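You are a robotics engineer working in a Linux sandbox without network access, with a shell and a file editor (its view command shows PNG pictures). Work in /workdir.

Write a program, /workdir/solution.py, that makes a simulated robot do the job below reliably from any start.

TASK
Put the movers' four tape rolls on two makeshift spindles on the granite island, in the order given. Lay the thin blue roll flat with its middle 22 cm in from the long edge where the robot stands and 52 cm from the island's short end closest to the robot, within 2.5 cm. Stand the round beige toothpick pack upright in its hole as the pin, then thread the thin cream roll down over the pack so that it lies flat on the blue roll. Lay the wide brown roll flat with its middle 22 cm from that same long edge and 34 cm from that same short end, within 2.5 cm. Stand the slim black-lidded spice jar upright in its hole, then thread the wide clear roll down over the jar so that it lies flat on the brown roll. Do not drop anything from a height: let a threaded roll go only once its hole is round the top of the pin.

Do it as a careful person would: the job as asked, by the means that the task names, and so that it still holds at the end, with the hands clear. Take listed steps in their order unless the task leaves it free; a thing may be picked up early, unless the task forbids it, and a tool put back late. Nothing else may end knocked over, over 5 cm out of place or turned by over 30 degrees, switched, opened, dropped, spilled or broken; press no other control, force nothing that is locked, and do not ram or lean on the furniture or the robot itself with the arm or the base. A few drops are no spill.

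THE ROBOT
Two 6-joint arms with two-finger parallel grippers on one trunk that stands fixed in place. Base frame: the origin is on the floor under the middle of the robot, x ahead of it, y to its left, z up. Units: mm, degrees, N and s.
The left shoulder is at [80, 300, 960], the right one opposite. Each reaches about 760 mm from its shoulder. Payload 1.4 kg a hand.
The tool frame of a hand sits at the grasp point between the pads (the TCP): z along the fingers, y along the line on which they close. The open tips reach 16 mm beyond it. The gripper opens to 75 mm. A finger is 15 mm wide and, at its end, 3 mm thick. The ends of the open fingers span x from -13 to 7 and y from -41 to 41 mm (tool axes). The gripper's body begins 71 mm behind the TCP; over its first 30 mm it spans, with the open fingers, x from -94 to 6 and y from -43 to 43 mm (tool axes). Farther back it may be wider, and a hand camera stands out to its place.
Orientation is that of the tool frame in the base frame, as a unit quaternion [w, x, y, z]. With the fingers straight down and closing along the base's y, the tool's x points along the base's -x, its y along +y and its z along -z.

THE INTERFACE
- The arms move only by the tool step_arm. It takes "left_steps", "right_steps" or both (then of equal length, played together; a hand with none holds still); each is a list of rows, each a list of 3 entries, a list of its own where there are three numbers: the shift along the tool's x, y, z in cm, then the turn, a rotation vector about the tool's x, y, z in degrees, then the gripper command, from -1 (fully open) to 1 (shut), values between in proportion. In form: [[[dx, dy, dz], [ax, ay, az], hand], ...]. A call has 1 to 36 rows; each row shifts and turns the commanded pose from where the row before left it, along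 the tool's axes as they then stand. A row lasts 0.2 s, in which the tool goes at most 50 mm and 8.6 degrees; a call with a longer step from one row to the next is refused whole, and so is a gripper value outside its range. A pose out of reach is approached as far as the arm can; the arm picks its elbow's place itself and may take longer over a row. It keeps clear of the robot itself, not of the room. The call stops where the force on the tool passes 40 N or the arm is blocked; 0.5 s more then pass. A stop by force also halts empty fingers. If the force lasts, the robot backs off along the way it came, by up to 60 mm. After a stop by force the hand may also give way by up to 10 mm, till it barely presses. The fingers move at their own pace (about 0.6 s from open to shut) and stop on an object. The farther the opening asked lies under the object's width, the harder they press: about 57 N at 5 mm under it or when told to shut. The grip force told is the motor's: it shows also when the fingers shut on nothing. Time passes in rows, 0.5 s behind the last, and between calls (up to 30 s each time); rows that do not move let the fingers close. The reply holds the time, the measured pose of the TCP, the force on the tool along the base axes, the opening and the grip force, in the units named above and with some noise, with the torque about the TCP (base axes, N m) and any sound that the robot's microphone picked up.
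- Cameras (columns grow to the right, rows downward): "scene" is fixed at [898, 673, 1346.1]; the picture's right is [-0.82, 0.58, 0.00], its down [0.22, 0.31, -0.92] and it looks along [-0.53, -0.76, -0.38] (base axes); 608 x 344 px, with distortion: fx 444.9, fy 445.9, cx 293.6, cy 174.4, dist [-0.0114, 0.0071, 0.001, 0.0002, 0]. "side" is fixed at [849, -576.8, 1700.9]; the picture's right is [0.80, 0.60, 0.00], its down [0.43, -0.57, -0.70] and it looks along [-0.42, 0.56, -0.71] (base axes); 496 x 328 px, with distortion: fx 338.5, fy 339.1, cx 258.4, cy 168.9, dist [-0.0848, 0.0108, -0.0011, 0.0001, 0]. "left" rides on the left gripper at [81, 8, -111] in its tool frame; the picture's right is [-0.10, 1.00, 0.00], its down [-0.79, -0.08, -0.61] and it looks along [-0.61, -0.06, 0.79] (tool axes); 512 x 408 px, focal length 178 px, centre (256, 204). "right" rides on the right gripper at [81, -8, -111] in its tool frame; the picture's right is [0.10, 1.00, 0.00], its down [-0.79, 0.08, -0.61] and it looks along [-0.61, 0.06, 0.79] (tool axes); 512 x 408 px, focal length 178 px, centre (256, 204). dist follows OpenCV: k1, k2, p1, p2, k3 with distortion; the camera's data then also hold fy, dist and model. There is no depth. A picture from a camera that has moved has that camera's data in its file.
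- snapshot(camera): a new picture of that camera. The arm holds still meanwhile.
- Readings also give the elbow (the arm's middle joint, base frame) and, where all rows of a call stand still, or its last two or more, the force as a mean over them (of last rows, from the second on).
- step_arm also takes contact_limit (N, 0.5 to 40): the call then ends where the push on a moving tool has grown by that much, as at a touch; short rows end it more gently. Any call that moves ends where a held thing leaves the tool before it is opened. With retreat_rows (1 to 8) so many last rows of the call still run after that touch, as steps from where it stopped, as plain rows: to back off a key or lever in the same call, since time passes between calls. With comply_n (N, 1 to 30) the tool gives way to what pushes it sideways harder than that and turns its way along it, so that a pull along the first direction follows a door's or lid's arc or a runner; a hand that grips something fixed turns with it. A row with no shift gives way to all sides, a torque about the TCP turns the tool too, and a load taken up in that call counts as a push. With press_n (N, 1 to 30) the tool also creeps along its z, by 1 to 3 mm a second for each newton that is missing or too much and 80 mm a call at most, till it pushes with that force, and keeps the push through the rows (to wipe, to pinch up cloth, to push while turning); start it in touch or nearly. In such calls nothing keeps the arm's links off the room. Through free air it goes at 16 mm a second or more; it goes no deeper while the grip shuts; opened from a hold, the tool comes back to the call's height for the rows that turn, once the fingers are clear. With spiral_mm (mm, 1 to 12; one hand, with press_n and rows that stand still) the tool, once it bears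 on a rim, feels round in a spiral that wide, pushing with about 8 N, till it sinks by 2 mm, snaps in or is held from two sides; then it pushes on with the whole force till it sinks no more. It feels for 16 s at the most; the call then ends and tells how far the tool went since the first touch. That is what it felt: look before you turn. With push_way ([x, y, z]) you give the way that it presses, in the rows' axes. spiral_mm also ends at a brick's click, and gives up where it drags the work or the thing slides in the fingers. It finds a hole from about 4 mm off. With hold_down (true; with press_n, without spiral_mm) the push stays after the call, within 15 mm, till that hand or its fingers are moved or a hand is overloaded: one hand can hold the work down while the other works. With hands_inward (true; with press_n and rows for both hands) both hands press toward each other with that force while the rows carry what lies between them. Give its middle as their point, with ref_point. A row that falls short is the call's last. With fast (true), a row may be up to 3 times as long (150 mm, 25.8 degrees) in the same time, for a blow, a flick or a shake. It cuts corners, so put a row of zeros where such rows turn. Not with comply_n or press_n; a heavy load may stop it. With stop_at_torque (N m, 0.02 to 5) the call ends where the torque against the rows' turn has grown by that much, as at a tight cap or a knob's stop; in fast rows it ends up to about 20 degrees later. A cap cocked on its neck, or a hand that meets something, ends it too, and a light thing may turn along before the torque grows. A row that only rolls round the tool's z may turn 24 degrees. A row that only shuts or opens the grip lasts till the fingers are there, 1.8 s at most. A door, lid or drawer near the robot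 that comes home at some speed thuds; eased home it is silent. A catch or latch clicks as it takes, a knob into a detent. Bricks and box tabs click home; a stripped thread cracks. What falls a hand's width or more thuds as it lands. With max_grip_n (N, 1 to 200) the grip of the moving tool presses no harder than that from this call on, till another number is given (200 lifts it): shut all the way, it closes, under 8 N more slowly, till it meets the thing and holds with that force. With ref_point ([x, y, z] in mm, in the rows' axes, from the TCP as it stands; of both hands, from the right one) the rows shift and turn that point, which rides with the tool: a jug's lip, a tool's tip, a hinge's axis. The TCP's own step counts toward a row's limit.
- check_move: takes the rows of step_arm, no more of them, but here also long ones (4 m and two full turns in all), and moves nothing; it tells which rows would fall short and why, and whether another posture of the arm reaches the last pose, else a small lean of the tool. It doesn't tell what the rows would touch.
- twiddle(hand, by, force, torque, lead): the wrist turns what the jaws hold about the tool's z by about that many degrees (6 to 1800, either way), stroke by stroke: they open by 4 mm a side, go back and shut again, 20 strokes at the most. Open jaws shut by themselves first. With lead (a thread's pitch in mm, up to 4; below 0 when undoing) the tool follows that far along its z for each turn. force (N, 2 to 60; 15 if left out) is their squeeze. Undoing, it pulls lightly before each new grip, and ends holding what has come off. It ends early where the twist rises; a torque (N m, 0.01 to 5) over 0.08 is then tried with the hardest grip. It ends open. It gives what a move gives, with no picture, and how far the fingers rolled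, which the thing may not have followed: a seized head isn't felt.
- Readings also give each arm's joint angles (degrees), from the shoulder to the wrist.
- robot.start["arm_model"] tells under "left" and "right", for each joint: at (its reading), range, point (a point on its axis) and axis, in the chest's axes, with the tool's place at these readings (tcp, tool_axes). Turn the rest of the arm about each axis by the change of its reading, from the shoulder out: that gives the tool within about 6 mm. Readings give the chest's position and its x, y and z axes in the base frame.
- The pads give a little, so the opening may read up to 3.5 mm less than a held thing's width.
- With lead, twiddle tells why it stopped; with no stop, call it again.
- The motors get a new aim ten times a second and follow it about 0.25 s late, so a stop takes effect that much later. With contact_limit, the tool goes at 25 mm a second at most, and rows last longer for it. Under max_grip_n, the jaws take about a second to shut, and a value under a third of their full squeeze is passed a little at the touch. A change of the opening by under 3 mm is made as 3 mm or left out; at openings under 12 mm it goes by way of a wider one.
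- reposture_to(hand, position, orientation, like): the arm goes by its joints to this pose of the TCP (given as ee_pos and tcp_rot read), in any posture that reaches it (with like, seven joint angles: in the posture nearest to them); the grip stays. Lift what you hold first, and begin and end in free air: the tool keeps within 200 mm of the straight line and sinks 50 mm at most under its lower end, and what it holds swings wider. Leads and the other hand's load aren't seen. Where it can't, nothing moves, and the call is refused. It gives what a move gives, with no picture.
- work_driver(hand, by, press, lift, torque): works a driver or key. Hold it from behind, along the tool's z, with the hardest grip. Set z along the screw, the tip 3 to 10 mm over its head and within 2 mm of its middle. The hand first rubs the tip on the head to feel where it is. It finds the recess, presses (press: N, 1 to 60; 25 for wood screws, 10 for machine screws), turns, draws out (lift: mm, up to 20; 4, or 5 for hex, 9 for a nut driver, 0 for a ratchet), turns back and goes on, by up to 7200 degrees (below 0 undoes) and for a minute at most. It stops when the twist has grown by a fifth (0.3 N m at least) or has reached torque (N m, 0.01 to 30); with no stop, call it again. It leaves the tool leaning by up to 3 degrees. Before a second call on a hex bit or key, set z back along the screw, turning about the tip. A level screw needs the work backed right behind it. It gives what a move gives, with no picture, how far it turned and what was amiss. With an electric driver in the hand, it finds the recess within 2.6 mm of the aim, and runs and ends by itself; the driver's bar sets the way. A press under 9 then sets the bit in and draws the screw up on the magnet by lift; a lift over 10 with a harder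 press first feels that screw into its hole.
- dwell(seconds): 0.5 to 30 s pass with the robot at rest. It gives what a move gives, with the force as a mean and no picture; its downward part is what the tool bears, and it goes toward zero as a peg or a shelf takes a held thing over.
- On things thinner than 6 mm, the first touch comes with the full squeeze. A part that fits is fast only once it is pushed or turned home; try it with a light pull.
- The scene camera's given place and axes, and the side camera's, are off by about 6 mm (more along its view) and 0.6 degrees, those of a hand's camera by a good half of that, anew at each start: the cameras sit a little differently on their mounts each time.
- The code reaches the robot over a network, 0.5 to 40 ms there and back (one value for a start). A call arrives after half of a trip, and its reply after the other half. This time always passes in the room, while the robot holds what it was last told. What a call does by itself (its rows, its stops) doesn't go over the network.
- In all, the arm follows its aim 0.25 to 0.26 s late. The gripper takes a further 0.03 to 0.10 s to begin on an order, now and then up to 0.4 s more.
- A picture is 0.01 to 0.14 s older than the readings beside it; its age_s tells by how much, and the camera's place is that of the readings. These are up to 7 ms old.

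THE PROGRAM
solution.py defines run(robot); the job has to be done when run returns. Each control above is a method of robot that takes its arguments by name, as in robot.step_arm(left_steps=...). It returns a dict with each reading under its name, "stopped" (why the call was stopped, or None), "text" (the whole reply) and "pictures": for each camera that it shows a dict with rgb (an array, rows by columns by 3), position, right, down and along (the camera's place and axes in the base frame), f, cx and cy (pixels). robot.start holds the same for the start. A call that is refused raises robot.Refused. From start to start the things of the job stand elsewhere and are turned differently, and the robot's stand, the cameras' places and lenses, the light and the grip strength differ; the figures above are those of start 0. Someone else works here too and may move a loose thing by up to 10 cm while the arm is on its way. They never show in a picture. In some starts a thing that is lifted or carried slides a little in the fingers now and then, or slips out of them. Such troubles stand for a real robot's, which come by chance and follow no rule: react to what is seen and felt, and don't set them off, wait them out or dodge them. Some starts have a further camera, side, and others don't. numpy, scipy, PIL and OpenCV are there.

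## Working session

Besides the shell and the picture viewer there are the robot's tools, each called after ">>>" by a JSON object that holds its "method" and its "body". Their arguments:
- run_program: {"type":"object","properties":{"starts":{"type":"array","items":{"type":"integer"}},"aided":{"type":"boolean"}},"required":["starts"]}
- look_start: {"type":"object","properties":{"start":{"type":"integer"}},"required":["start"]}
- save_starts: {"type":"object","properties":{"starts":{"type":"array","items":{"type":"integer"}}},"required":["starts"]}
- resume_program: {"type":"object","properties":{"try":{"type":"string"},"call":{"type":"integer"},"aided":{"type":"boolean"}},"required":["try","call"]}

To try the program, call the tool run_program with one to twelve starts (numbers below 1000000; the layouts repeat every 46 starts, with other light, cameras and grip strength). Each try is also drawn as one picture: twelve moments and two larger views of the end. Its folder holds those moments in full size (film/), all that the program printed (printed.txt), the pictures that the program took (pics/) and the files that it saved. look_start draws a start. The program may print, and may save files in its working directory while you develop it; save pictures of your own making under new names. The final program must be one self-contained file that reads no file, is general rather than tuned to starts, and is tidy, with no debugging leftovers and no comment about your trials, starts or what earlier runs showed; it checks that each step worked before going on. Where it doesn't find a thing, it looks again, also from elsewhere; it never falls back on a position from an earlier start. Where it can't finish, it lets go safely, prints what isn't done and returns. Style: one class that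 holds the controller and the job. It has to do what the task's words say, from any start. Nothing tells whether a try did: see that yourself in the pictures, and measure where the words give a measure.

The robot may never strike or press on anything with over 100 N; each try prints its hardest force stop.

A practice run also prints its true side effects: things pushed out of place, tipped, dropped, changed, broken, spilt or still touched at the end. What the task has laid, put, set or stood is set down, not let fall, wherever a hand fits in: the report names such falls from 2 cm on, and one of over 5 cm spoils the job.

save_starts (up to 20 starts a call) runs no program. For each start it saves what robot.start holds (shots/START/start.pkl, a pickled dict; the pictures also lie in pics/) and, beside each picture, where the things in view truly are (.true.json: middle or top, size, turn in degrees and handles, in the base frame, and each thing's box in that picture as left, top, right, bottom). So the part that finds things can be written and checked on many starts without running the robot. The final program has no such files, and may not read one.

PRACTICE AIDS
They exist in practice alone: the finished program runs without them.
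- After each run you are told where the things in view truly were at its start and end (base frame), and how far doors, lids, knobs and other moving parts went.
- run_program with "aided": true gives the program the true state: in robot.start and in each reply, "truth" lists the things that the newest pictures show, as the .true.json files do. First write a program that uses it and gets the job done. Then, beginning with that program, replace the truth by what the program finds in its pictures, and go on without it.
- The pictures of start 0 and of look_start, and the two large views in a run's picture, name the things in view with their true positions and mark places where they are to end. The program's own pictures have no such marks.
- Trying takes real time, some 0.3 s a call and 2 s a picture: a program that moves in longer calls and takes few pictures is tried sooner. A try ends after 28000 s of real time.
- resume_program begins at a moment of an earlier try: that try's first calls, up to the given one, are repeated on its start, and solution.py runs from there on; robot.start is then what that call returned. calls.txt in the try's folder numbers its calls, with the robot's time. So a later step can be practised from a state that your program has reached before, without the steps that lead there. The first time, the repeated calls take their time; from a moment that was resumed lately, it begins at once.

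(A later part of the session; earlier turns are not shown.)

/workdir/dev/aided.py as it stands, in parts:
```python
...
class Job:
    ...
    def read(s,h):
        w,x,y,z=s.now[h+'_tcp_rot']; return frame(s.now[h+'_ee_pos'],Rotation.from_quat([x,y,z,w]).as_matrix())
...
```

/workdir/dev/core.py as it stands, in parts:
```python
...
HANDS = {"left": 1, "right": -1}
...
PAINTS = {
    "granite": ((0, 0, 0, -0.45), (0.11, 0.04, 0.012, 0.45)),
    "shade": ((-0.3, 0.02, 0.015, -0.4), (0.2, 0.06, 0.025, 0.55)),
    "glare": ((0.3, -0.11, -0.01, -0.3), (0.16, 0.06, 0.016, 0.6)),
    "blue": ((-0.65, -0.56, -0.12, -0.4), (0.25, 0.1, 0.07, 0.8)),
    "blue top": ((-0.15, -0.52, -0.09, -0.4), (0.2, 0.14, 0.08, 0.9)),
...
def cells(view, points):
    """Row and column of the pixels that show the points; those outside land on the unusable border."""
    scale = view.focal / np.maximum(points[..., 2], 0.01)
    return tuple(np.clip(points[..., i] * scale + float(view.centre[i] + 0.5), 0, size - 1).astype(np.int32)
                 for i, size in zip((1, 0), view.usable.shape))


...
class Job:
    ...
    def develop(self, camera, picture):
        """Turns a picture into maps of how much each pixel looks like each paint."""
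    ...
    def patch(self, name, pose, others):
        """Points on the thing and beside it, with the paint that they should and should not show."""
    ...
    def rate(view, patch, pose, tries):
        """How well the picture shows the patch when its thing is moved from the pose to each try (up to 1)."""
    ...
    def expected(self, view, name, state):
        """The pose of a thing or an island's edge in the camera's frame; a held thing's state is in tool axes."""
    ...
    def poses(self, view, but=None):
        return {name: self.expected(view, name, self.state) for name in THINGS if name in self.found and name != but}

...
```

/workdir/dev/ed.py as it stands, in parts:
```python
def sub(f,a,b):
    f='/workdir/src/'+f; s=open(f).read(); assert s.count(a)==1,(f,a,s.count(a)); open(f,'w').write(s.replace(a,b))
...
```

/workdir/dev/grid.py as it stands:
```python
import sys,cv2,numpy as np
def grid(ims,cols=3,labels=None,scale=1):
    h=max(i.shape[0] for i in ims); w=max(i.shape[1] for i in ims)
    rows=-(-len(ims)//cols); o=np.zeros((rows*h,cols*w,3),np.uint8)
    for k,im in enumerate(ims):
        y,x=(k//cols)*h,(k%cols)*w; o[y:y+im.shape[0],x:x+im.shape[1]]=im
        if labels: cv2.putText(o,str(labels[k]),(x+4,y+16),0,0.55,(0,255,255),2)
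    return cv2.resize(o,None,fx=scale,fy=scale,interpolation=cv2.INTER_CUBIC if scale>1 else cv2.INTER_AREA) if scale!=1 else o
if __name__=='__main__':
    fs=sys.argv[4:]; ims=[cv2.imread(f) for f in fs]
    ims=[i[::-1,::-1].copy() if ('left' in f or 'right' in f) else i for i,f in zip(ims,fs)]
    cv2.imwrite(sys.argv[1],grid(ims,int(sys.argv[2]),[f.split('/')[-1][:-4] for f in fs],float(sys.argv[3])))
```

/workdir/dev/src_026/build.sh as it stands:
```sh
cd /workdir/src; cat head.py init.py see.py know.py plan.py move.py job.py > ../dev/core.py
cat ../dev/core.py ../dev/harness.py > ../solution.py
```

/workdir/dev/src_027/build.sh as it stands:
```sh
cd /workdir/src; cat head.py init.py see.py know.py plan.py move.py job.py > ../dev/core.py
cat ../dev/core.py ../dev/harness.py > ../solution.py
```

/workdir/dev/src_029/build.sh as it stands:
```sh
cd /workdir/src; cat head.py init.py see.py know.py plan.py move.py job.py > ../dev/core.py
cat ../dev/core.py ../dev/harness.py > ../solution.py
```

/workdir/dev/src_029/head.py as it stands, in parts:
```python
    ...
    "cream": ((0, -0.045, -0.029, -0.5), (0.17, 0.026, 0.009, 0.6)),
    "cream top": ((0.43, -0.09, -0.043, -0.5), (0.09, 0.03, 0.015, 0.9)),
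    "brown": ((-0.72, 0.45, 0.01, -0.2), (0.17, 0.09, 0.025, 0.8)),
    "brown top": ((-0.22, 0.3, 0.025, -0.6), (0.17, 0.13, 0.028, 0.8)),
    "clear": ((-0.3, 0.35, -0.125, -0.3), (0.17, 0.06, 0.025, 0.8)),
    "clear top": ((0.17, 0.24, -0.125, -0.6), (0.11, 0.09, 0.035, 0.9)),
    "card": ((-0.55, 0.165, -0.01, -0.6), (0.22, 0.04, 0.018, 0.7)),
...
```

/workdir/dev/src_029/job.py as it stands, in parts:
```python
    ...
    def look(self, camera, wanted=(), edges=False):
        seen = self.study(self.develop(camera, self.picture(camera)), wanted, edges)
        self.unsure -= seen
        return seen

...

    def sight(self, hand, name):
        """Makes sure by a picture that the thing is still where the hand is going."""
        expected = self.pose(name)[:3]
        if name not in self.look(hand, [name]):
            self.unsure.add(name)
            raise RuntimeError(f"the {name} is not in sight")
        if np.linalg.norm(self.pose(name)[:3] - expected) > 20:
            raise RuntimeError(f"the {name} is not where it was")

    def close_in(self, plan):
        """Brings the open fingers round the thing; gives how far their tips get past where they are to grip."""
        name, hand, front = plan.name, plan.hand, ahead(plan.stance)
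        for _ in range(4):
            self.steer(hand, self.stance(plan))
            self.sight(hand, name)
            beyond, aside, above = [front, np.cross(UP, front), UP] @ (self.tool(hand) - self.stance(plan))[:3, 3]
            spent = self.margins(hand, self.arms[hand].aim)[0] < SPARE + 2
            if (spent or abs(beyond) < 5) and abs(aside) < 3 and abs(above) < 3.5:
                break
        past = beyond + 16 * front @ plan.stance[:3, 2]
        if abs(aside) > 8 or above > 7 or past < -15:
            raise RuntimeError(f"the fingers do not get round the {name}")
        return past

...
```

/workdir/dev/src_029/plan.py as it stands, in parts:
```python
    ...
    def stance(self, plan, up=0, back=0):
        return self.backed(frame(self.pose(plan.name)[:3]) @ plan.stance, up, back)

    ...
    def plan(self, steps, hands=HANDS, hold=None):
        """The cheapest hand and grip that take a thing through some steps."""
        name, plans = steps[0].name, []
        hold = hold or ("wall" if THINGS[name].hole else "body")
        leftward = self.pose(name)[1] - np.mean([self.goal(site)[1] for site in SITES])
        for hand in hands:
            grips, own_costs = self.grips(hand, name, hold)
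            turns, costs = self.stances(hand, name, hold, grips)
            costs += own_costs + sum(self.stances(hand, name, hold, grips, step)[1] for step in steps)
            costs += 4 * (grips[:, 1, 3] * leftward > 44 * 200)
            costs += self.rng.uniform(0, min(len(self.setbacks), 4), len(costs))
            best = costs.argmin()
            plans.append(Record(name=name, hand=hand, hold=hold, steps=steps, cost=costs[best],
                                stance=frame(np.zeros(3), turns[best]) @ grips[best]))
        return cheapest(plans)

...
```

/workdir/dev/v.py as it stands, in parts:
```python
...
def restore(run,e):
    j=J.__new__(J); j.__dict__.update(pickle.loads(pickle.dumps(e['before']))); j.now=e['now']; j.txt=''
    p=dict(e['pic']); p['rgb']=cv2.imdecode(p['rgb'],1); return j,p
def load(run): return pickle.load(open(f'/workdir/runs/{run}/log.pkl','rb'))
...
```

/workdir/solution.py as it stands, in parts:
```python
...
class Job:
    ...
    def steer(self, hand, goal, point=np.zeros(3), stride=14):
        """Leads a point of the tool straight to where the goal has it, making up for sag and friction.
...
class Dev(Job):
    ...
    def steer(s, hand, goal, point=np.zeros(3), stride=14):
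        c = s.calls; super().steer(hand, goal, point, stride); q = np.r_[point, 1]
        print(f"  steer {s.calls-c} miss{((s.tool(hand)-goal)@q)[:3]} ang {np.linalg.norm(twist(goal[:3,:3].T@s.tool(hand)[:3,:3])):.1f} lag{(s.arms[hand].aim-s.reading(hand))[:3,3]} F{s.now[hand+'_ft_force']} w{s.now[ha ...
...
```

```bash
cd /workdir/dev; export OMP_NUM_THREADS=1; cat v.py; grep -n "PICK clear" -A12 ../runs/030_start162/notes.txt | cut -c1-260 | head -40; python v.py 030_start162 58 59
```

```text
import sys,pickle,numpy as np,cv2
from core import *
from grid import grid
np.set_printoptions(precision=1,suppress=True,linewidth=200)
class J(Job):
    txt=''
    def note(s,v,n,si,good): s.txt+=f" {n}:"+(f"{si.colours:.2f}/{si.edges:.2f}/{getattr(si,'surprise',-1):.0f}{'' if good else '!'}" if si else '-')
def restore(run,e):
    j=J.__new__(J); j.__dict__.update(pickle.loads(pickle.dumps(e['before']))); j.now=e['now']; j.txt=''
    p=dict(e['pic']); p['rgb']=cv2.imdecode(p['rgb'],1); return j,p
def load(run): return pickle.load(open(f'/workdir/runs/{run}/log.pkl','rb'))
def show(j,v,p,scale=1.5):
    im=p['rgb'][:,:,::-1].copy(); im=cv2.resize(im,None,fx=scale,fy=scale,interpolation=cv2.INTER_CUBIC)
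    for n in THINGS:
        if n in j.found:
            pts=j.outline(n,j.expected(v,n,j.state),j.poses(v,n))[0]
            for q in (project(v,pts)+.5)*scale: cv2.circle(im,tuple(np.clip(q,-99,9999).astype(int)),1,(0,255,0),-1)
    return im[::-1,::-1].copy() if v.camera in HANDS else im
if __name__=='__main__':
    L=load(sys.argv[1]); ims=[]
    for i in map(int,sys.argv[2:]):
        e=L[i]; j,p=restore(sys.argv[1],e); v=j.develop(e['cam'],p); seen=j.study(v,e['wanted'],e['edges'])
        print(i,e['where'],j.txt.replace(':-','-'),{n:(j.state[j.part[n]]*[1,1,1,100,100,100],j.pose(n)*[1,1,1,100,100,100]) for n in j.held})
        ims.append(cv2.resize(show(j,v,p),(768,612)))
    cv2.imwrite('/workdir/view/a.png',grid(ims,2,sys.argv[2:]))
137:PICK clear left cost 27 tilt 56 off [ 1.8 44.5 41.4] at [651.  246.3 914.1] to [604.9  28.1 962. ] wall aside False t=324.6 call 325
138-  #57 look left pick:1097 H[-8.2 -1.9 10.8 -2.5 -3.4  0.1] clear[-0.  -0.9  0.1]t0 | clear:0.84/0.63/1 brown:0.34/0.70/0 jar- pack- blue- cream-
139-  steer 3 miss[-0.3 -1.5 -1.1] ang 0.4 lag[ 0.2 -0.5 -6.2] F[-0.1, -0.2, 2.0] w45.6
140-  #58 look left pick:1103 H[-8.4 -0.1  9.1 -2.2 -3.8  0. ] clear[ 0.3 -1.   0.1]t0 | clear:0.51/0.34/3 brown- pack- blue- jar- cream-
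141-  steer 3 miss[-0.1 -0.6  1.1] ang 1.0 lag[-0.1 -1.3 -7.2] F[0.4, 0.0, 1.9] w45.6
142-  #59 look left close_in:1081 H[-8.1 -0.1  8.9 -2.2 -3.8  0. ] clear[ 0.3 -1.   0.1]t0 | clear:0.29/0.36/-1! brown- pack- blue- jar- cream- clear?:0.38/0.28/-1!
143-Setback: the clear is not in sight
144-  steer 10 miss[-0.1 -0.4 -1.7] ang 0.4 lag[ 0.6 -0.2  1.3] F[-4.0, -0.3, -3.3] w45.6
145-  resync
146-  #60 look scene survey:1050 H[ 5.4 -1.   0.6 -0.   0.1 -0.5] clear[ 0.3 -1.   0.1]t0 | clear:0.88/0.69/1 cream:0.76/0.72/0 brown:0.77/0.63/1 blue:0.55/0.72/0 jar:0.43/0.67/0 pack:0.50/0.54/3 long edge:0.87/0.87/0 short end:0.79/0.74/0
147:PICK clear left cost 30 tilt 56 off [ 1.8 44.5 41.4] at [651.4 246.2 914.1] to [605.3  28.6 962. ] wall aside False t=354.5 call 352
148-  #61 look left pick:1097 H[-7.4 -0.3  9.8 -2.4 -3.7  0.1] clear[ 0.3 -1.   0.1]t0 | clear:0.86/0.64/1 brown:0.40/0.61/0 jar- pack- blue- cream-
149-  steer 8 miss[0.9 0.2 5.9] ang 0.7 lag[-0.9 -1.3 -4.9] F[1.4, -0.1, 1.9] w45.6
150-  #62 look left pick:1103 H[-8.   0.1  9.7 -2.4 -3.5  0.2] clear[ 0.5 -1.   0.1]t0 | clear:0.55/0.42/1 pack- brown- blue- jar- cream-
151-  steer 3 miss[ 0.9  0.1 -1. ] ang 0.6 lag[-0.4 -1.8 -7.1] F[-1.1, -0.1, 1.9] w45.6
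152-  #63 look left close_in:1081 H[-7.6  0.1  9.5 -2.4 -3.5  0.2] clear[ 0.5 -1.   0.1]t0 | clear:0.30/0.36/-1! brown- pack- blue- jar- cream- clear?:0.39/0.22/-1!
153-Setback: the clear is not in sight
154-  steer 6 miss[-0.4 -0.1 -2. ] ang 0.2 lag[ 1.5 -1.5 -4.5] F[0.4, 0.7, 0.9] w45.6
155-  resync
156-  #64 look scene survey:1050 H[ 5.7 -1.2  1.  -0.   0.1 -0.5] clear[ 0.5 -0.9  0.1]t0 | clear:0.88/0.68/0 cream:0.75/0.70/0 brown:0.75/0.61/1 blue:0.56/0.73/0 jar:0.42/0.66/0 pack:0.49/0.55/3 long edge:0.87/0.86/0 short end:0.80/0.68/0
157:PICK clear left cost 30 tilt 56 off [ 1.8 44.5 41.4] at [651.7 246.3 914.1] to [605.4  28.8 962. ] wall aside False t=385.6 call 380
158-  #65 look left pick:1097 H[-7.1 -0.3 10.2 -2.5 -3.6  0.2] clear[ 0.6 -0.9  0.1]t0 | clear:0.86/0.63/0 brown:0.42/0.65/0 jar- pack- blue- cream-
159-  steer 7 miss[-0.2 -0.3  0.4] ang 0.5 lag[ 0.5 -1.6 -0.2] F[-4.8, 0.2, -2.2] w45.6
160-  #66 look left pick:1103 H[-7.8  0.4  9.1 -2.3 -3.4  0.1] clear[ 0.8 -0.9  0.1]t0 | clear:0.51/0.34/2 pack- brown- blue- jar- cream-
161-  steer 3 miss[-0.4  0.1 -0.2] ang 0.7 lag[ 0.  -0.2 -8.7] F[-0.8, 0.0, 1.1] w45.6
162-  #67 look left close_in:1081 H[-7.5  0.4  8.9 -2.2 -3.4  0.1] clear[ 0.8 -0.9  0.1]t0 | clear:0.31/0.31/-1! brown- pack- blue- jar- cream- clear?:0.39/0.25/-1!
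163-Setback: the clear is not in sight
164-  steer 8 miss[ 0.3  0.2 -0.6] ang 0.4 lag[-1.7 -0.7 -1.6] F[-4.7, -0.3, -1.6] w45.6
165-  resync
166-  #68 look scene survey:1050 H[ 6.  -1.4  1.2 -0.1  0.1 -0.5] clear[ 0.7 -0.8  0.1]t0 | clear:0.90/0.69/1 cream:0.75/0.70/0 brown:0.77/0.60/1 blue:0.55/0.72/0 jar:0.43/0.66/0 pack:0.51/0.56/3 long edge:0.87/0.86/0 short end:0.80/0.73/0
167:PICK clear left cost 31 tilt 56 off [ 1.8 44.5 41.4] at [651.9 246.4 914.1] to [605.5  28.8 962. ] wall aside False t=417.9 call 409
168-  #69 look left pick:1097 H[-7.1  0.1  9.9 -2.3 -3.6  0.3] clear[ 0.8 -0.8  0.1]t0 | clear:0.86/0.64/1 brown:0.40/0.67/0 jar- pack- blue- cream-
169-  steer 7 miss[-0.4  0.4  2.2] ang 0.6 lag[-1.4  0.4  6.3] F[4.8, 0.5, 1.5] w45.6
170-  #70 look left pick:1103 H[-7.3 -1.3  9.7 -2.4 -3.4  0.3] clear[ 0.7 -0.7  0.1]t0 | clear:0.54/0.53/1 pack- brown- blue- jar- cream-
171-  steer 5 miss[ 0.3 -0.2  0.8] ang 0.5 lag[-0.9 -0.5 -9.7] F[-0.5, -0.3, 1.3] w45.6
172-  #71 look left close_in:1081 H[-7.  -1.2  9.4 -2.4 -3.4  0.3] clear[ 0.7 -0.7  0.1]t0 | clear:0.32/0.33/-1! brown- pack- blue- jar- cream- clear?:0.36/0.25/-1!
173-Setback: the clear is not in sight
174-  steer 9 miss[-0.8 -0.8 -1.9] ang 0.8 lag[-0.2  0.3  2.8] F[-3.9, -0.2, -2.5] w45.6
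175-  resync
176-  #72 look scene survey:1050 H[ 6.2 -1.5  1.4 -0.1  0.1 -0.5] clear[ 0.7 -0.6  0.1]t0 | clear:0.88/0.69/1 cream:0.76/0.71/0 brown:0.77/0.62/1 blue:0.55/0.73/0 jar:0.45/0.67/0 pack:0.49/0.55/2 long edge:0.86/0.86/0 short end:0.80/0.68/0
58 pick:1103  clear:0.48/0.34/6 brown- cream- jar- blue- pack- {}
59 close_in:1081  clear:0.30/0.34/-1! brown- cream- jar- blue- pack- clear?:0.38/0.24/-1! {}
```

View /workdir/view/a.png

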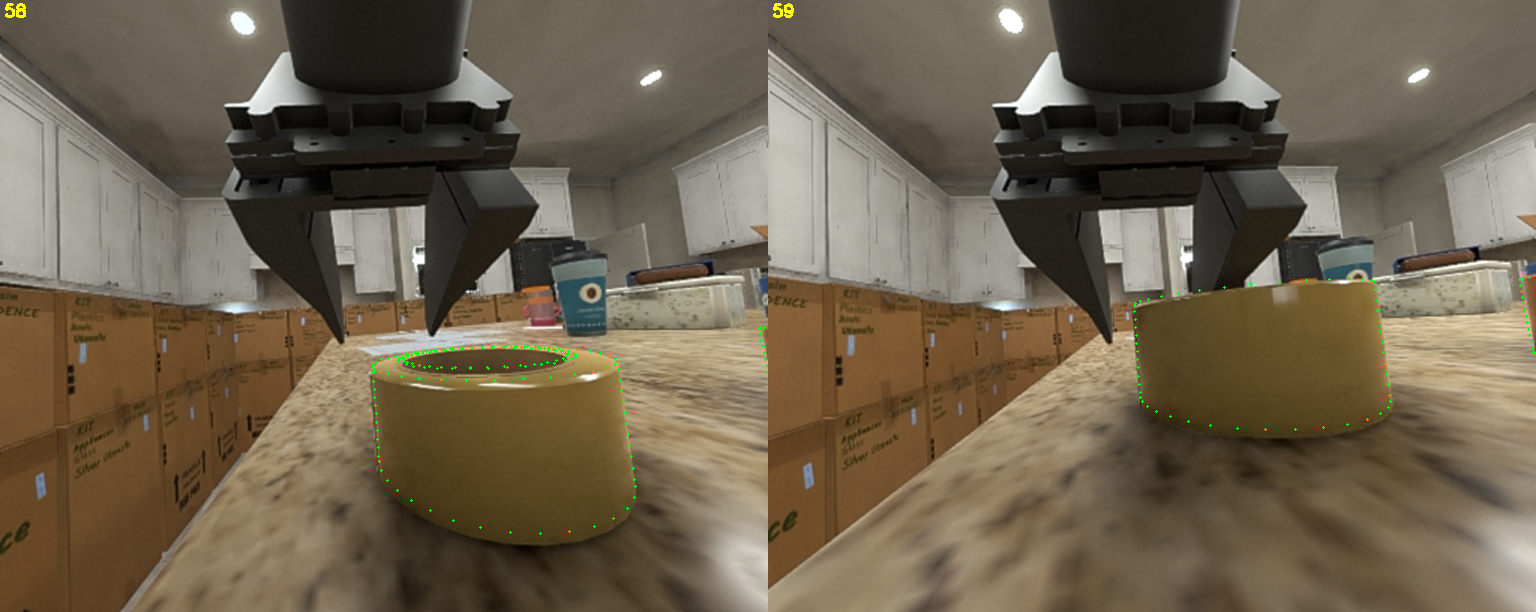

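```bash
cd /workdir/dev; export OMP_NUM_THREADS=1; cat > c1.py <<'E'
from v import *
run=sys.argv[1]; L=load(run); name=sys.argv[2]
np.set_printoptions(precision=3)
for i in map(int,sys.argv[3:]):
    e=L[i]; j,p=restore(run,e); g0=j.granite[e['cam']].copy(); v=j.develop(e['cam'],p)
    pose=j.expected(v,name,j.state); pa=j.patch(name,pose,j.poses(v,name))
    r,c=cells(v,pa.points); ok=v.usable[r,c]
    print(i,'granite',g0,j.granite[e['cam']])
    for k in np.unique(pa.paint[pa.on>0]):
        m=(pa.paint==k)&(pa.on>0)&ok
        if m.sum(): print('  ',list(PAINTS)[k],m.sum(),'w',pa.on[m].sum().round(2),np.percentile(v.colour[r[m],c[m]],[20,50,80],axis=0).T.round(2).tolist(),'match',v.paints[k,r[m],c[m]].mean().round(2))
    print('   off',(v.paints[pa.paint,r,c]*ok@pa.off).round(2))
E
python c1.py 030_start162 clear 57 58 59
```

```text
57 granite [ 5.088  0.228 -0.005] [ 5.087  0.227 -0.006]
   clear 134 w 0.51 [[-0.72, -0.61, -0.48], [0.33, 0.38, 0.4], [-0.13, -0.11, -0.1]] match 0.82
   clear top 51 w 0.31 [[-0.01, 0.05, 0.11], [0.1, 0.26, 0.35], [-0.16, -0.12, -0.05]] match 0.76
   card 55 w 0.13 [[-0.93, -0.75, -0.6], [0.17, 0.18, 0.2], [-0.02, -0.0, 0.01]] match 0.86
   card top 9 w 0.05 [[-0.8, 0.06, 0.1], [0.1, 0.25, 0.29], [-0.07, -0.04, -0.03]] match 0.57
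   off 0.02
58 granite [ 5.129  0.206 -0.017] [ 5.137  0.205 -0.017]
   clear 206 w 0.63 [[-0.9, -0.78, -0.66], [0.33, 0.4, 0.42], [-0.12, -0.1, -0.08]] match 0.53
   clear top 32 w 0.25 [[-0.37, -0.25, -0.07], [0.16, 0.25, 0.31], [-0.11, -0.09, -0.05]] match 0.23
   card 26 w 0.09 [[-0.88, -0.8, -0.72], [0.17, 0.19, 0.22], [-0.01, 0.0, 0.02]] match 0.95
   card top 5 w 0.04 [[-0.31, -0.29, -0.21], [0.07, 0.1, 0.14], [-0.02, -0.01, 0.01]] match 0.47
   off 0.02
59 granite [ 5.254  0.191 -0.02 ] [ 5.255  0.191 -0.02 ]
   clear 312 w 0.94 [[-0.97, -0.88, -0.75], [0.31, 0.38, 0.41], [-0.11, -0.09, -0.06]] match 0.32
   clear top 1 w 0.05 [[-1.8, -1.8, -1.8], [0.13, 0.13, 0.13], [-0.01, -0.01, -0.01]] match 0.0
   off 0.01
```

```bash
cd /workdir/dev; export OMP_NUM_THREADS=1; ls ../runs | grep -E "^02[4-9]|^03" | tr '\n' ' '; cat q1.py; cat > c2.py <<'E'
from v import *
import glob,os
runs=sorted(os.path.basename(r) for p in sys.argv[2:] for r in glob.glob(f'/workdir/runs/{p}*') if os.path.exists(r+'/log.pkl'))
out=[]
for run in runs:
    L=load(run)
    for i,e in enumerate(L):
        if not e['pic'] or e['cam'] not in HANDS or not e['wanted']: continue
        try:
            j,p=restore(run,e)
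            for a in j.arms.values():
                if not hasattr(a,'spin'): a.spin=0
            v=j.develop(e['cam'],p)
        except Exception as x: print(run,i,x); break
        j.state=e['after']
        for name in e['wanted']:
            if name not in j.found: continue
            pose=j.expected(v,name,j.state); pa=j.patch(name,pose,j.poses(v,name))
            r,c=cells(v,pa.points); ok=v.usable[r,c]
            if pa.on@ok<0.25: continue
            sc=j.rate(v,pa,pose,pose[None])[0]
            for k in np.unique(pa.paint[pa.on>0]):
                m=(pa.paint==k)&(pa.on>0)&ok
                if pa.on[m].sum()>0.15: out.append((run,i,name,list(PAINTS)[k],e['where'].split(':')[0],sc,*np.median(v.colour[r[m],c[m]],axis=0),v.paints[k,r[m],c[m]].mean()))
pickle.dump(out,open(sys.argv[1],'wb'))
E
(python c2.py /tmp/c2a.pkl 026 025 > /tmp/c2a.txt 2>&1 & python c2.py /tmp/c2b.pkl 027 028 029 030 024 > /tmp/c2b.txt 2>&1; wait); tail -n3 /tmp/c2a.txt /tmp/c2b.txt
```

```text
024_start46 024_start47 024_start48 024_start50 024_start51 024_start52 024_start53 024_start54 024_start55 024_start56 024_start57 024_start59 025_start53 026_start110 026_start111 026_start112 026_start114 026_start116 026_start117 026_start118 026_start119 026_start120 026_start121 026_start122 026_start123 027_start15 027_start7 028_start15 028_start7 029_start15 029_start17 029_start53 029_start61 030_start144 030_start155 030_start156 030_start162 import re,glob,sys,numpy as np,collections
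np.set_printoptions(precision=2,suppress=True,linewidth=200)
D=collections.defaultdict(list)
for f in sorted(sum((glob.glob(f'/workdir/runs/{r}*/notes.txt') for r in sys.argv[1:]),[])):
    name=None
    for l in open(f):
        if l.startswith('PICK'): name=l.split()[1]
        m=re.match(r'\s+#(\d+) look (\w+) (\S+?):',l)
        if not m: continue
        i,cam,where=m.groups()
        for n,c,e in re.findall(r' (\w+):(-?\d\.\d\d)/(\d\.\d\d)',l.split('|')[1]):
            if cam in('scene','side') or (n==name and where in('pick','close_in','carry','put','release')): D[n,cam if cam in('scene','side') else where].append((float(c),float(e),f.split('start')[1].split('/')[0]+'#'+i))
for k in sorted(D):
    a=np.array([x[:2] for x in D[k]]); q=a.mean(1); o=np.argsort(np.minimum(a.min(1)+.1,q))[:3]
    if np.minimum(a.min(1)+.1,q).min()<0.42: print(k,len(a),np.median(a,0),[(D[k][i]) for i in o])
==> /tmp/c2a.txt <==

==> /tmp/c2b.txt <==
```

```bash
cd /workdir/dev; cat > c3.py <<'E'
import pickle,numpy as np,collections
from core import PAINTS
np.set_printoptions(precision=2,suppress=True,linewidth=200)
O=pickle.load(open('/tmp/c2a.pkl','rb'))+pickle.load(open('/tmp/c2b.pkl','rb'))
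D=collections.defaultdict(list)
for o in O: D[o[3]].append(o)
for k,v in sorted(D.items()):
    a=np.array([o[6:] for o in v]); print(f'{k:11s}',len(v),'model',PAINTS[k][0][:3],PAINTS[k][1][:3])
    print('     ',*[np.percentile(a[:,i],[1,10,50,90,99]) for i in range(4)])
low=sorted({(round(o[5],2),o[0],o[1],o[2],o[4]) for o in O})
print([l for l in low if l[0]<0.42][:70])
E
python c3.py
```

```text
blue        357 model (-0.65, -0.56, -0.12) (0.25, 0.1, 0.07)
      [-0.9  -0.81 -0.66 -0.49 -0.29] [-0.66 -0.63 -0.6  -0.57 -0.55] [-0.2  -0.18 -0.15 -0.13 -0.08] [0.65 0.74 0.87 0.92 0.94]
blue top    362 model (-0.15, -0.52, -0.09) (0.2, 0.14, 0.08)
      [-0.54 -0.4  -0.27 -0.12 -0.04] [-0.63 -0.62 -0.6  -0.47 -0.41] [-0.17 -0.16 -0.14 -0.01  0.03] [0.52 0.63 0.76 0.83 0.86]
brown       314 model (-0.72, 0.45, 0.01) (0.17, 0.09, 0.025)
      [-1.05 -0.94 -0.8  -0.67 -0.55] [0.38 0.41 0.45 0.51 0.56] [-0.04 -0.01  0.01  0.02  0.04] [0.54 0.67 0.8  0.88 0.91]
brown top   341 model (-0.22, 0.3, 0.025) (0.17, 0.13, 0.028)
      [-0.69 -0.54 -0.4  -0.1  -0.04] [0.11 0.15 0.29 0.41 0.45] [-0.01  0.01  0.03  0.05  0.07] [0.31 0.41 0.65 0.79 0.83]
card        64 model (-0.55, 0.165, -0.01) (0.22, 0.04, 0.018)
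      [-0.73 -0.67 -0.57 -0.49 -0.44] [-0.01  0.09  0.14  0.15  0.17] [-0.02 -0.01  0.01  0.03  0.05] [0.21 0.42 0.69 0.89 0.92]
clear       502 model (-0.3, 0.35, -0.125) (0.17, 0.06, 0.025)
      [-0.77 -0.53 -0.37 -0.2  -0.07] [0.32 0.34 0.37 0.41 0.44] [-0.16 -0.14 -0.13 -0.11 -0.09] [0.56 0.68 0.85 0.94 0.96]
clear top   399 model (0.17, 0.24, -0.125) (0.11, 0.09, 0.035)
      [-0.32 -0.15  0.07  0.18  0.27] [0.07 0.15 0.24 0.32 0.33] [-0.16 -0.15 -0.11 -0.08 -0.06] [0.21 0.37 0.77 0.91 0.94]
cream       294 model (0, -0.045, -0.029) (0.17, 0.026, 0.009)
      [-0.28 -0.19 -0.02  0.2   0.41] [-0.1  -0.07 -0.04 -0.01  0.01] [-0.04 -0.04 -0.03 -0.02 -0.02] [0.43 0.66 0.85 0.93 0.95]
cream top   294 model (0.43, -0.09, -0.043) (0.09, 0.03, 0.015)
      [0.02 0.11 0.34 0.51 0.55] [-0.15 -0.11 -0.08 -0.05 -0.03] [-0.07 -0.05 -0.04 -0.03 -0.03] [0.19 0.45 0.78 0.97 0.99]
label       253 model (0.05, -0.13, -0.005) (0.26, 0.04, 0.02)
      [-0.37 -0.16  0.04  0.22  0.35] [-0.2  -0.16 -0.13 -0.09  0.05] [-0.03 -0.02 -0.    0.01  0.02] [0.11 0.51 0.72 0.84 0.88]
lid         42 model (-1.45, -0.14, 0.02) (0.5, 0.07, 0.055)
      [-1.62 -1.44 -1.31 -1.2  -1.09] [-0.19 -0.18 -0.15 -0.13 -0.12] [-0.02 -0.01  0.01  0.03  0.05] [0.55 0.67 0.78 0.86 0.89]
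lid top     9 model (-0.6, -0.21, -0.005) (0.2, 0.05, 0.025)
      [-1.17 -1.13 -0.96 -0.86 -0.79] [-0.21 -0.2  -0.18 -0.16 -0.16] [-0.01 -0.01 -0.    0.01  0.01] [0.44 0.48 0.8  0.85 0.87]
spice       279 model (-1.05, 0.13, 0.6) (0.42, 0.1, 0.17)
      [-1.37 -1.18 -0.92 -0.57  0.29] [-0.17 -0.01  0.11  0.22  0.28] [-0.01  0.35  0.65  0.71  0.74] [0.   0.23 0.52 0.62 0.66]
stick tips  145 model (0.45, -0.09, -0.03) (0.07, 0.028, 0.024)
      [0.02 0.21 0.36 0.43 0.47] [-0.12 -0.08 -0.07 -0.06 -0.04] [-0.06 -0.04 -0.01 -0.01  0.  ] [0.   0.12 0.61 0.77 0.85]
sticks      308 model (-0.02, -0.012, -0.002) (0.22, 0.028, 0.014)
      [-0.42 -0.3  -0.11  0.08  0.23] [-0.06 -0.03 -0.01  0.01  0.04] [-0.02 -0.    0.    0.01  0.02] [0.23 0.41 0.81 0.91 0.93]
[(np.float64(-0.03), '026_start123', 2, 'pack', 'begin'), (np.float64(-0.02), '027_start7', 74, 'jar', 'survey'), (np.float64(-0.01), '027_start15', 83, 'jar', 'survey'), (np.float64(-0.01), '027_start15', 86, 'jar', 'survey'), (np.float64(-0.01), '027_start7', 72, 'jar', 'survey'), (np.float64(-0.0), '027_start15', 85, 'jar', 'survey'), (np.float64(0.0), '027_start15', 87, 'jar', 'survey'), (np.float64(0.0), '027_start7', 70, 'jar', 'survey'), (np.float64(0.01), '027_start15', 72, 'jar', '<genexpr>'), (np.float64(0.02), '028_start15', 2, 'pack', 'begin'), (np.float64(0.03), '027_start7', 71, 'jar', 'survey'), (np.float64(0.04), '024_start52', 2, 'pack', 'begin'), (np.float64(0.04), '027_start15', 2, 'pack', 'begin'), (np.float64(0.04), '027_start15', 82, 'jar', 'survey'), (np.float64(0.04), '027_start7', 60, 'jar', '<genexpr>'), (np.float64(0.04), '027_start7', 75, 'jar', 'survey'), (np.float64(0.05), '027_start7', 73, 'jar', 'survey'), (np.float64(0.05), '030_start144', 2, 'pack', 'begin'), (np.float64(0.06), '026_start122',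 2, 'pack', 'begin'), (np.float64(0.06), '027_start15', 84, 'jar', 'survey'), (np.float64(0.06), '029_start15', 2, 'pack', 'begin'), (np.float64(0.08), '024_start50', 2, 'pack', 'begin'), (np.float64(0.08), '026_start111', 2, 'pack', 'begin'), (np.float64(0.08), '029_start61', 2, 'pack', 'begin'), (np.float64(0.11), '024_start57', 2, 'pack', 'begin'), (np.float64(0.12), '024_start54', 2, 'pack', 'begin'), (np.float64(0.15), '024_start59', 2, 'pack', 'begin'), (np.float64(0.15), '026_start110', 2, 'pack', 'begin'), (np.float64(0.16), '024_start47', 2, 'pack', 'begin'), (np.float64(0.16), '024_start55', 2, 'pack', 'begin'), (np.float64(0.16), '024_start56', 2, 'pack', 'begin'), (np.float64(0.16), '030_start156', 3, 'jar', 'begin'), (np.float64(0.17), '024_start48', 2, 'pack', 'begin'), (np.float64(0.17), '029_start53', 3, 'jar', 'begin'), (np.float64(0.17), '030_start155', 2, 'pack', 'begin'), (np.float64(0.18), '026_start116', 2, 'pack', 'begin'), (np.float64(0.18), '029_start17', 2, 'pack', 'begin'), (np.float64(0.18), '030_start156', 2, 'pack', 'begin'), (np.float64(0.19), '024_start48', 3, 'pack', 'begin'), (np.float64(0.19), '024_start53', 3, 'jar', 'begin'), (np.float64(0.19), '026_start121', 2, 'pack', 'begin'), (np.float64(0.2), '026_start118', 2, 'pack', 'begin'), (np.float64(0.21), '028_start7', 3, 'jar', 'begin'), (np.float64(0.22), '026_start118', 3, 'pack', 'begin'), (np.float64(0.22), '029_start17', 3, 'jar', 'begin'), (np.float64(0.22), '029_start17', 3, 'pack', 'begin'), (np.float64(0.22), '030_start155', 3, 'pack', 'begin'), (np.float64(0.23), '026_start111', 3, 'pack', 'begin'), (np.float64(0.23), '026_start112', 2, 'pack', 'begin'), (np.float64(0.23), '027_start7', 2, 'pack', 'begin'), (np.float64(0.23), '029_start53', 2, 'pack', 'begin'), (np.float64(0.23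), '030_start144', 2, 'jar', 'begin'), (np.float64(0.23), '030_start162', 2, 'pack', 'begin'), (np.float64(0.24), '026_start120', 2, 'pack', 'begin'), (np.float64(0.25), '026_start114', 3, 'jar', 'begin'), (np.float64(0.25), '027_start7', 3, 'jar', 'begin'), (np.float64(0.25), '030_start156', 3, 'pack', 'begin'), (np.float64(0.26), '024_start53', 2, 'pack', 'begin'), (np.float64(0.27), '026_start110', 3, 'pack', 'begin'), (np.float64(0.27), '028_start7', 2, 'pack', 'begin'), (np.float64(0.28), '024_start55', 3, 'pack', 'begin'), (np.float64(0.28), '029_start17', 51, 'jar', 'lower'), (np.float64(0.29), '024_start46', 2, 'pack', 'begin'), (np.float64(0.29), '024_start52', 3, 'pack', 'begin'), (np.float64(0.29), '026_start116', 3, 'pack', 'begin'), (np.float64(0.29), '030_start155', 82, 'brown', '<genexpr>'), (np.float64(0.29), '030_start156', 55, 'brown', '<genexpr>'), (np.float64(0.29), '030_start162', 59, 'clear', 'close_in'), (np.float64(0.29), '030_start162', 67, 'clear', 'close_in'), (np.float64(0.3), '024_start51', 3, 'jar', 'begin')]
```

```bash
cd /workdir/dev; export OMP_NUM_THREADS=1; cat reg.py; ls ../shots | wc -l; (time python reg.py side > /tmp/reg_side0.txt) 2>&1 | grep real; tail -n 15 /tmp/reg_side0.txt | cut -c1-220
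```

```text
"""first looks on the saved starts; argv: which cameras to drop"""
import sys,pickle,json,glob,os,time
from v import *
from types import SimpleNamespace as NS
drop=sys.argv[1].split(','); starts=sys.argv[2:] or sorted(os.listdir('/workdir/shots'),key=int)
kinds={'masking tape roll':['cream','blue'],'packing tape roll':['brown','clear'],'toothpick pack':['pack'],'paprika jar':['jar']}
for n in starts:
    s=pickle.load(open(f'/workdir/shots/{n}/start.pkl','rb')); has='side' in s['pictures']
    for d in drop: s['pictures'].pop(d,None)
    j=J(NS(start=s)); T=[]
    for f in glob.glob(f'/workdir/shots/{n}/pics/*.true.json'):
        t=json.load(open(f)); T+=t if isinstance(t,list) else t.get('things',[])
    for c in j.fixed: j.unsure-=j.study(j.develop(c,s['pictures'][c]),THINGS,True)
    err={}
    for k in THINGS:
        c=[np.hypot(*(j.pose(k)[:2]-t['centre'][:2])) for t in T if k in kinds.get(t['name'],[])]
        err[k]=round(min(c)) if c and k in j.found else None
    C=[t['top'] for t in T if 'near corner' in t['name']][0]
    e=j.island(j.state)[:2,3]-[C[0]-160,C[1]+430]
    print(n,'' if has else 'NOSIDE',max(v or 0 for v in err.values()),e.round(),'MISSING' if {*THINGS,*EDGES}-j.found else '',{*THINGS,*EDGES}-j.found or '',flush=True)
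34
real	1m1.116s
19  11 [-2. -3.]  
20  8 [ 8. -5.]  
21  12 [-2.  3.]  
22  12 [ 1. -2.]  
23  18 [-12.  -2.]  
24  9 [-1. -6.] MISSING {'cream'}
25  16 [   9. -230.] MISSING {'short end'}
26  11 [  -3. -231.] MISSING {'short end'}
27  24 [  -4. -230.] MISSING {'short end'}
28  17 [-7.  3.]  
29  19 [-2. 11.]  
30  28 [ -30. -130.] MISSING {'long edge', 'short end', 'cream', 'pack'}
31  13 [  2. -15.]  
32  22 [-12.   1.]  
33  28 [  10. -230.] MISSING {'short end'}
```

```bash
cd /workdir/src; export OMP_NUM_THREADS=1; PYTHONPATH=../dev python - <<'E'
from ed import *
sub('head.py','"cream top": ((0.43, -0.09, -0.043, -0.5), (0.09, 0.03, 0.015, 0.9))','"cream top": ((0.4, -0.085, -0.043, -0.5), (0.11, 0.03, 0.014, 0.9))')
sub('head.py','"brown": ((-0.72, 0.45, 0.01, -0.2), (0.17, 0.09, 0.025, 0.8))','"brown": ((-0.77, 0.45, 0.01, -0.2), (0.21, 0.085, 0.025, 0.8))')
sub('head.py','"brown top": ((-0.22, 0.3, 0.025, -0.6), (0.17, 0.13, 0.028, 0.8))','"brown top": ((-0.28, 0.3, 0.025, -0.6), (0.2, 0.13, 0.028, 0.8))')
sub('head.py','"clear": ((-0.3, 0.35, -0.125, -0.3), (0.17, 0.06, 0.025, 0.8))','"clear": ((-0.38, 0.36, -0.122, -0.3), (0.27, 0.06, 0.025, 0.8))')
sub('head.py','"clear top": ((0.17, 0.24, -0.125, -0.6), (0.11, 0.09, 0.035, 0.9))','"clear top": ((0.1, 0.24, -0.12, -0.6), (0.18, 0.09, 0.035, 0.9))')
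E
sh build.sh; cd ../dev; python v.py 030_start162 57 58 59; python reg.py side > /tmp/reg_side1.txt; paste /tmp/reg_side0.txt /tmp/reg_side1.txt | cut -c1-200
```

```text
57 pick:1097  clear:0.88/0.60/1 brown:0.33/0.68/0 jar- blue- pack- cream- {}
58 pick:1103  clear:0.76/0.58/0 brown- jar- blue- pack- cream- {}
59 close_in:1081  clear:0.65/0.46/1 brown- jar- blue- pack- cream- {}
0  18 [   6. -230.] MISSING {'short end'}	0  19 [  10. -230.] MISSING {'short end'}
1  17 [-7.  0.]  	1  17 [-5.  4.]  
2  20 [-10.  10.]  	2  26 [-16.  11.]  
3  14 [-2.  1.]  	3  14 [-2. -1.]  
4  28 [-4. 19.]  	4  21 [ 1. 12.]  
5  24 [ 1. 14.]  	5  25 [ 0. 15.]  
6  17 [  -7. -180.] MISSING {'short end', 'cream'}	6  21 [ -10. -180.] MISSING {'short end', 'cream'}
7  8 [ 8. -0.]  	7  14 [8. 6.]  
8  29 [ 3. 22.]  	8  30 [ 3. 22.]  
9  4 [  5. -10.]  	9  3 [ 4. -9.]  
10  17 [-13.  -9.]  	10  17 [-13.  -9.]  
11  20 [-10.   8.]  	11  23 [-10.  14.]  
12  16 [-2.  7.]  	12  18 [0. 7.]  
13  17 [-11.  -8.]  	13  17 [-12.  -6.]  
14  12 [-5. -5.]  	14  12 [-5. -4.]  
15  22 [-7. -9.]  	15  19 [-6. -7.]  
16  42 [-22. -20.] MISSING {'cream'}	16  41 [-19. -20.] MISSING {'cream'}
17  15 [-0. -4.]  	17  14 [ 7. -5.]  
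18  16 [  12. -130.] MISSING {'short end'}	18  16 [  12. -130.] MISSING {'short end'}
19  11 [-2. -3.]  	19  12 [-4. -2.]  
20  8 [ 8. -5.]  	20  11 [7. 1.]  
21  12 [-2.  3.]  	21  8 [-2. -1.]  
22  12 [ 1. -2.]  	22  13 [0. 0.]  
23  18 [-12.  -2.]  	23  18 [-13.  -2.]  
24  9 [-1. -6.] MISSING {'cream'}	24  7 [ 0. -4.] MISSING {'cream'}
25  16 [   9. -230.] MISSING {'short end'}	25  14 [   8. -230.] MISSING {'short end'}
26  11 [  -3. -231.] MISSING {'short end'}	26  11 [  -3. -231.] MISSING {'short end'}
27  24 [  -4. -230.] MISSING {'short end'}	27  24 [  -1. -230.] MISSING {'short end'}
28  17 [-7.  3.]  	28  16 [-7.  2.]  
29  19 [-2. 11.]  	29  19 [-4.  9.]  
30  28 [ -30. -130.] MISSING {'long edge', 'short end', 'cream', 'pack'}	30  27 [ -30. -130.] MISSING {'short end', 'cream', 'long edge', 'pack'}
31  13 [  2. -15.]  	31  13 [  7. -16.]  
32  22 [-12.   1.]  	32  14 [-9. -5.]  
33  28 [  10. -230.] MISSING {'short end'}	33  28 [   9. -229.] MISSING {'short end'}
```

```bash
cd /workdir/src; export OMP_NUM_THREADS=1; PYTHONPATH=../dev python - <<'E'
from ed import *
sub('job.py','''    def sight(self, hand, name):
        """Makes sure by a picture that the thing is still where the hand is going."""
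        expected = self.pose(name)[:3]
        if name not in self.look(hand, [name]):
''','''    def sight(self, hand, name, witnesses=()):
        """Makes sure by the hand's camera, or else by others, that the thing is still where the hand is going."""
        expected = self.pose(name)[:3]
        if name not in self.look(hand, [name]) and not any(name in self.look(camera) for camera in witnesses):
''')
sub('job.py','''            self.steer(hand, self.stance(plan))
            self.sight(hand, name)
''','''            self.steer(hand, self.stance(plan))
            self.sight(hand, name, self.fixed)
''')
sub('plan.py','''            costs += self.rng.uniform(0, min(len(self.setbacks), 4), len(costs))
''','''            costs += self.rng.uniform(0, 12 * min(repeats, 2), len(costs))
''')
sub('plan.py','''        """The cheapest hand and grip that take a thing through some steps."""
        name, plans = steps[0].name, []
''','''        """The cheapest hand and grip that take a thing through some steps; it varies where setbacks repeat."""
        name, plans = steps[0].name, []
        own = [setback for setback in self.setbacks if name in setback]
        repeats = len(own) - len(set(own))
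''')
E
sh build.sh; cat > ../dev/inject_noside.py <<'E'

class Dev(Dev):
    def __init__(s, robot):
        robot.start['pictures'].pop('side', None); super().__init__(robot)
E
cat ../dev/inject_noside.py >> ../solution.py; python -c "import ast;ast.parse(open('/workdir/solution.py').read())"
```

```text
(no output)
```

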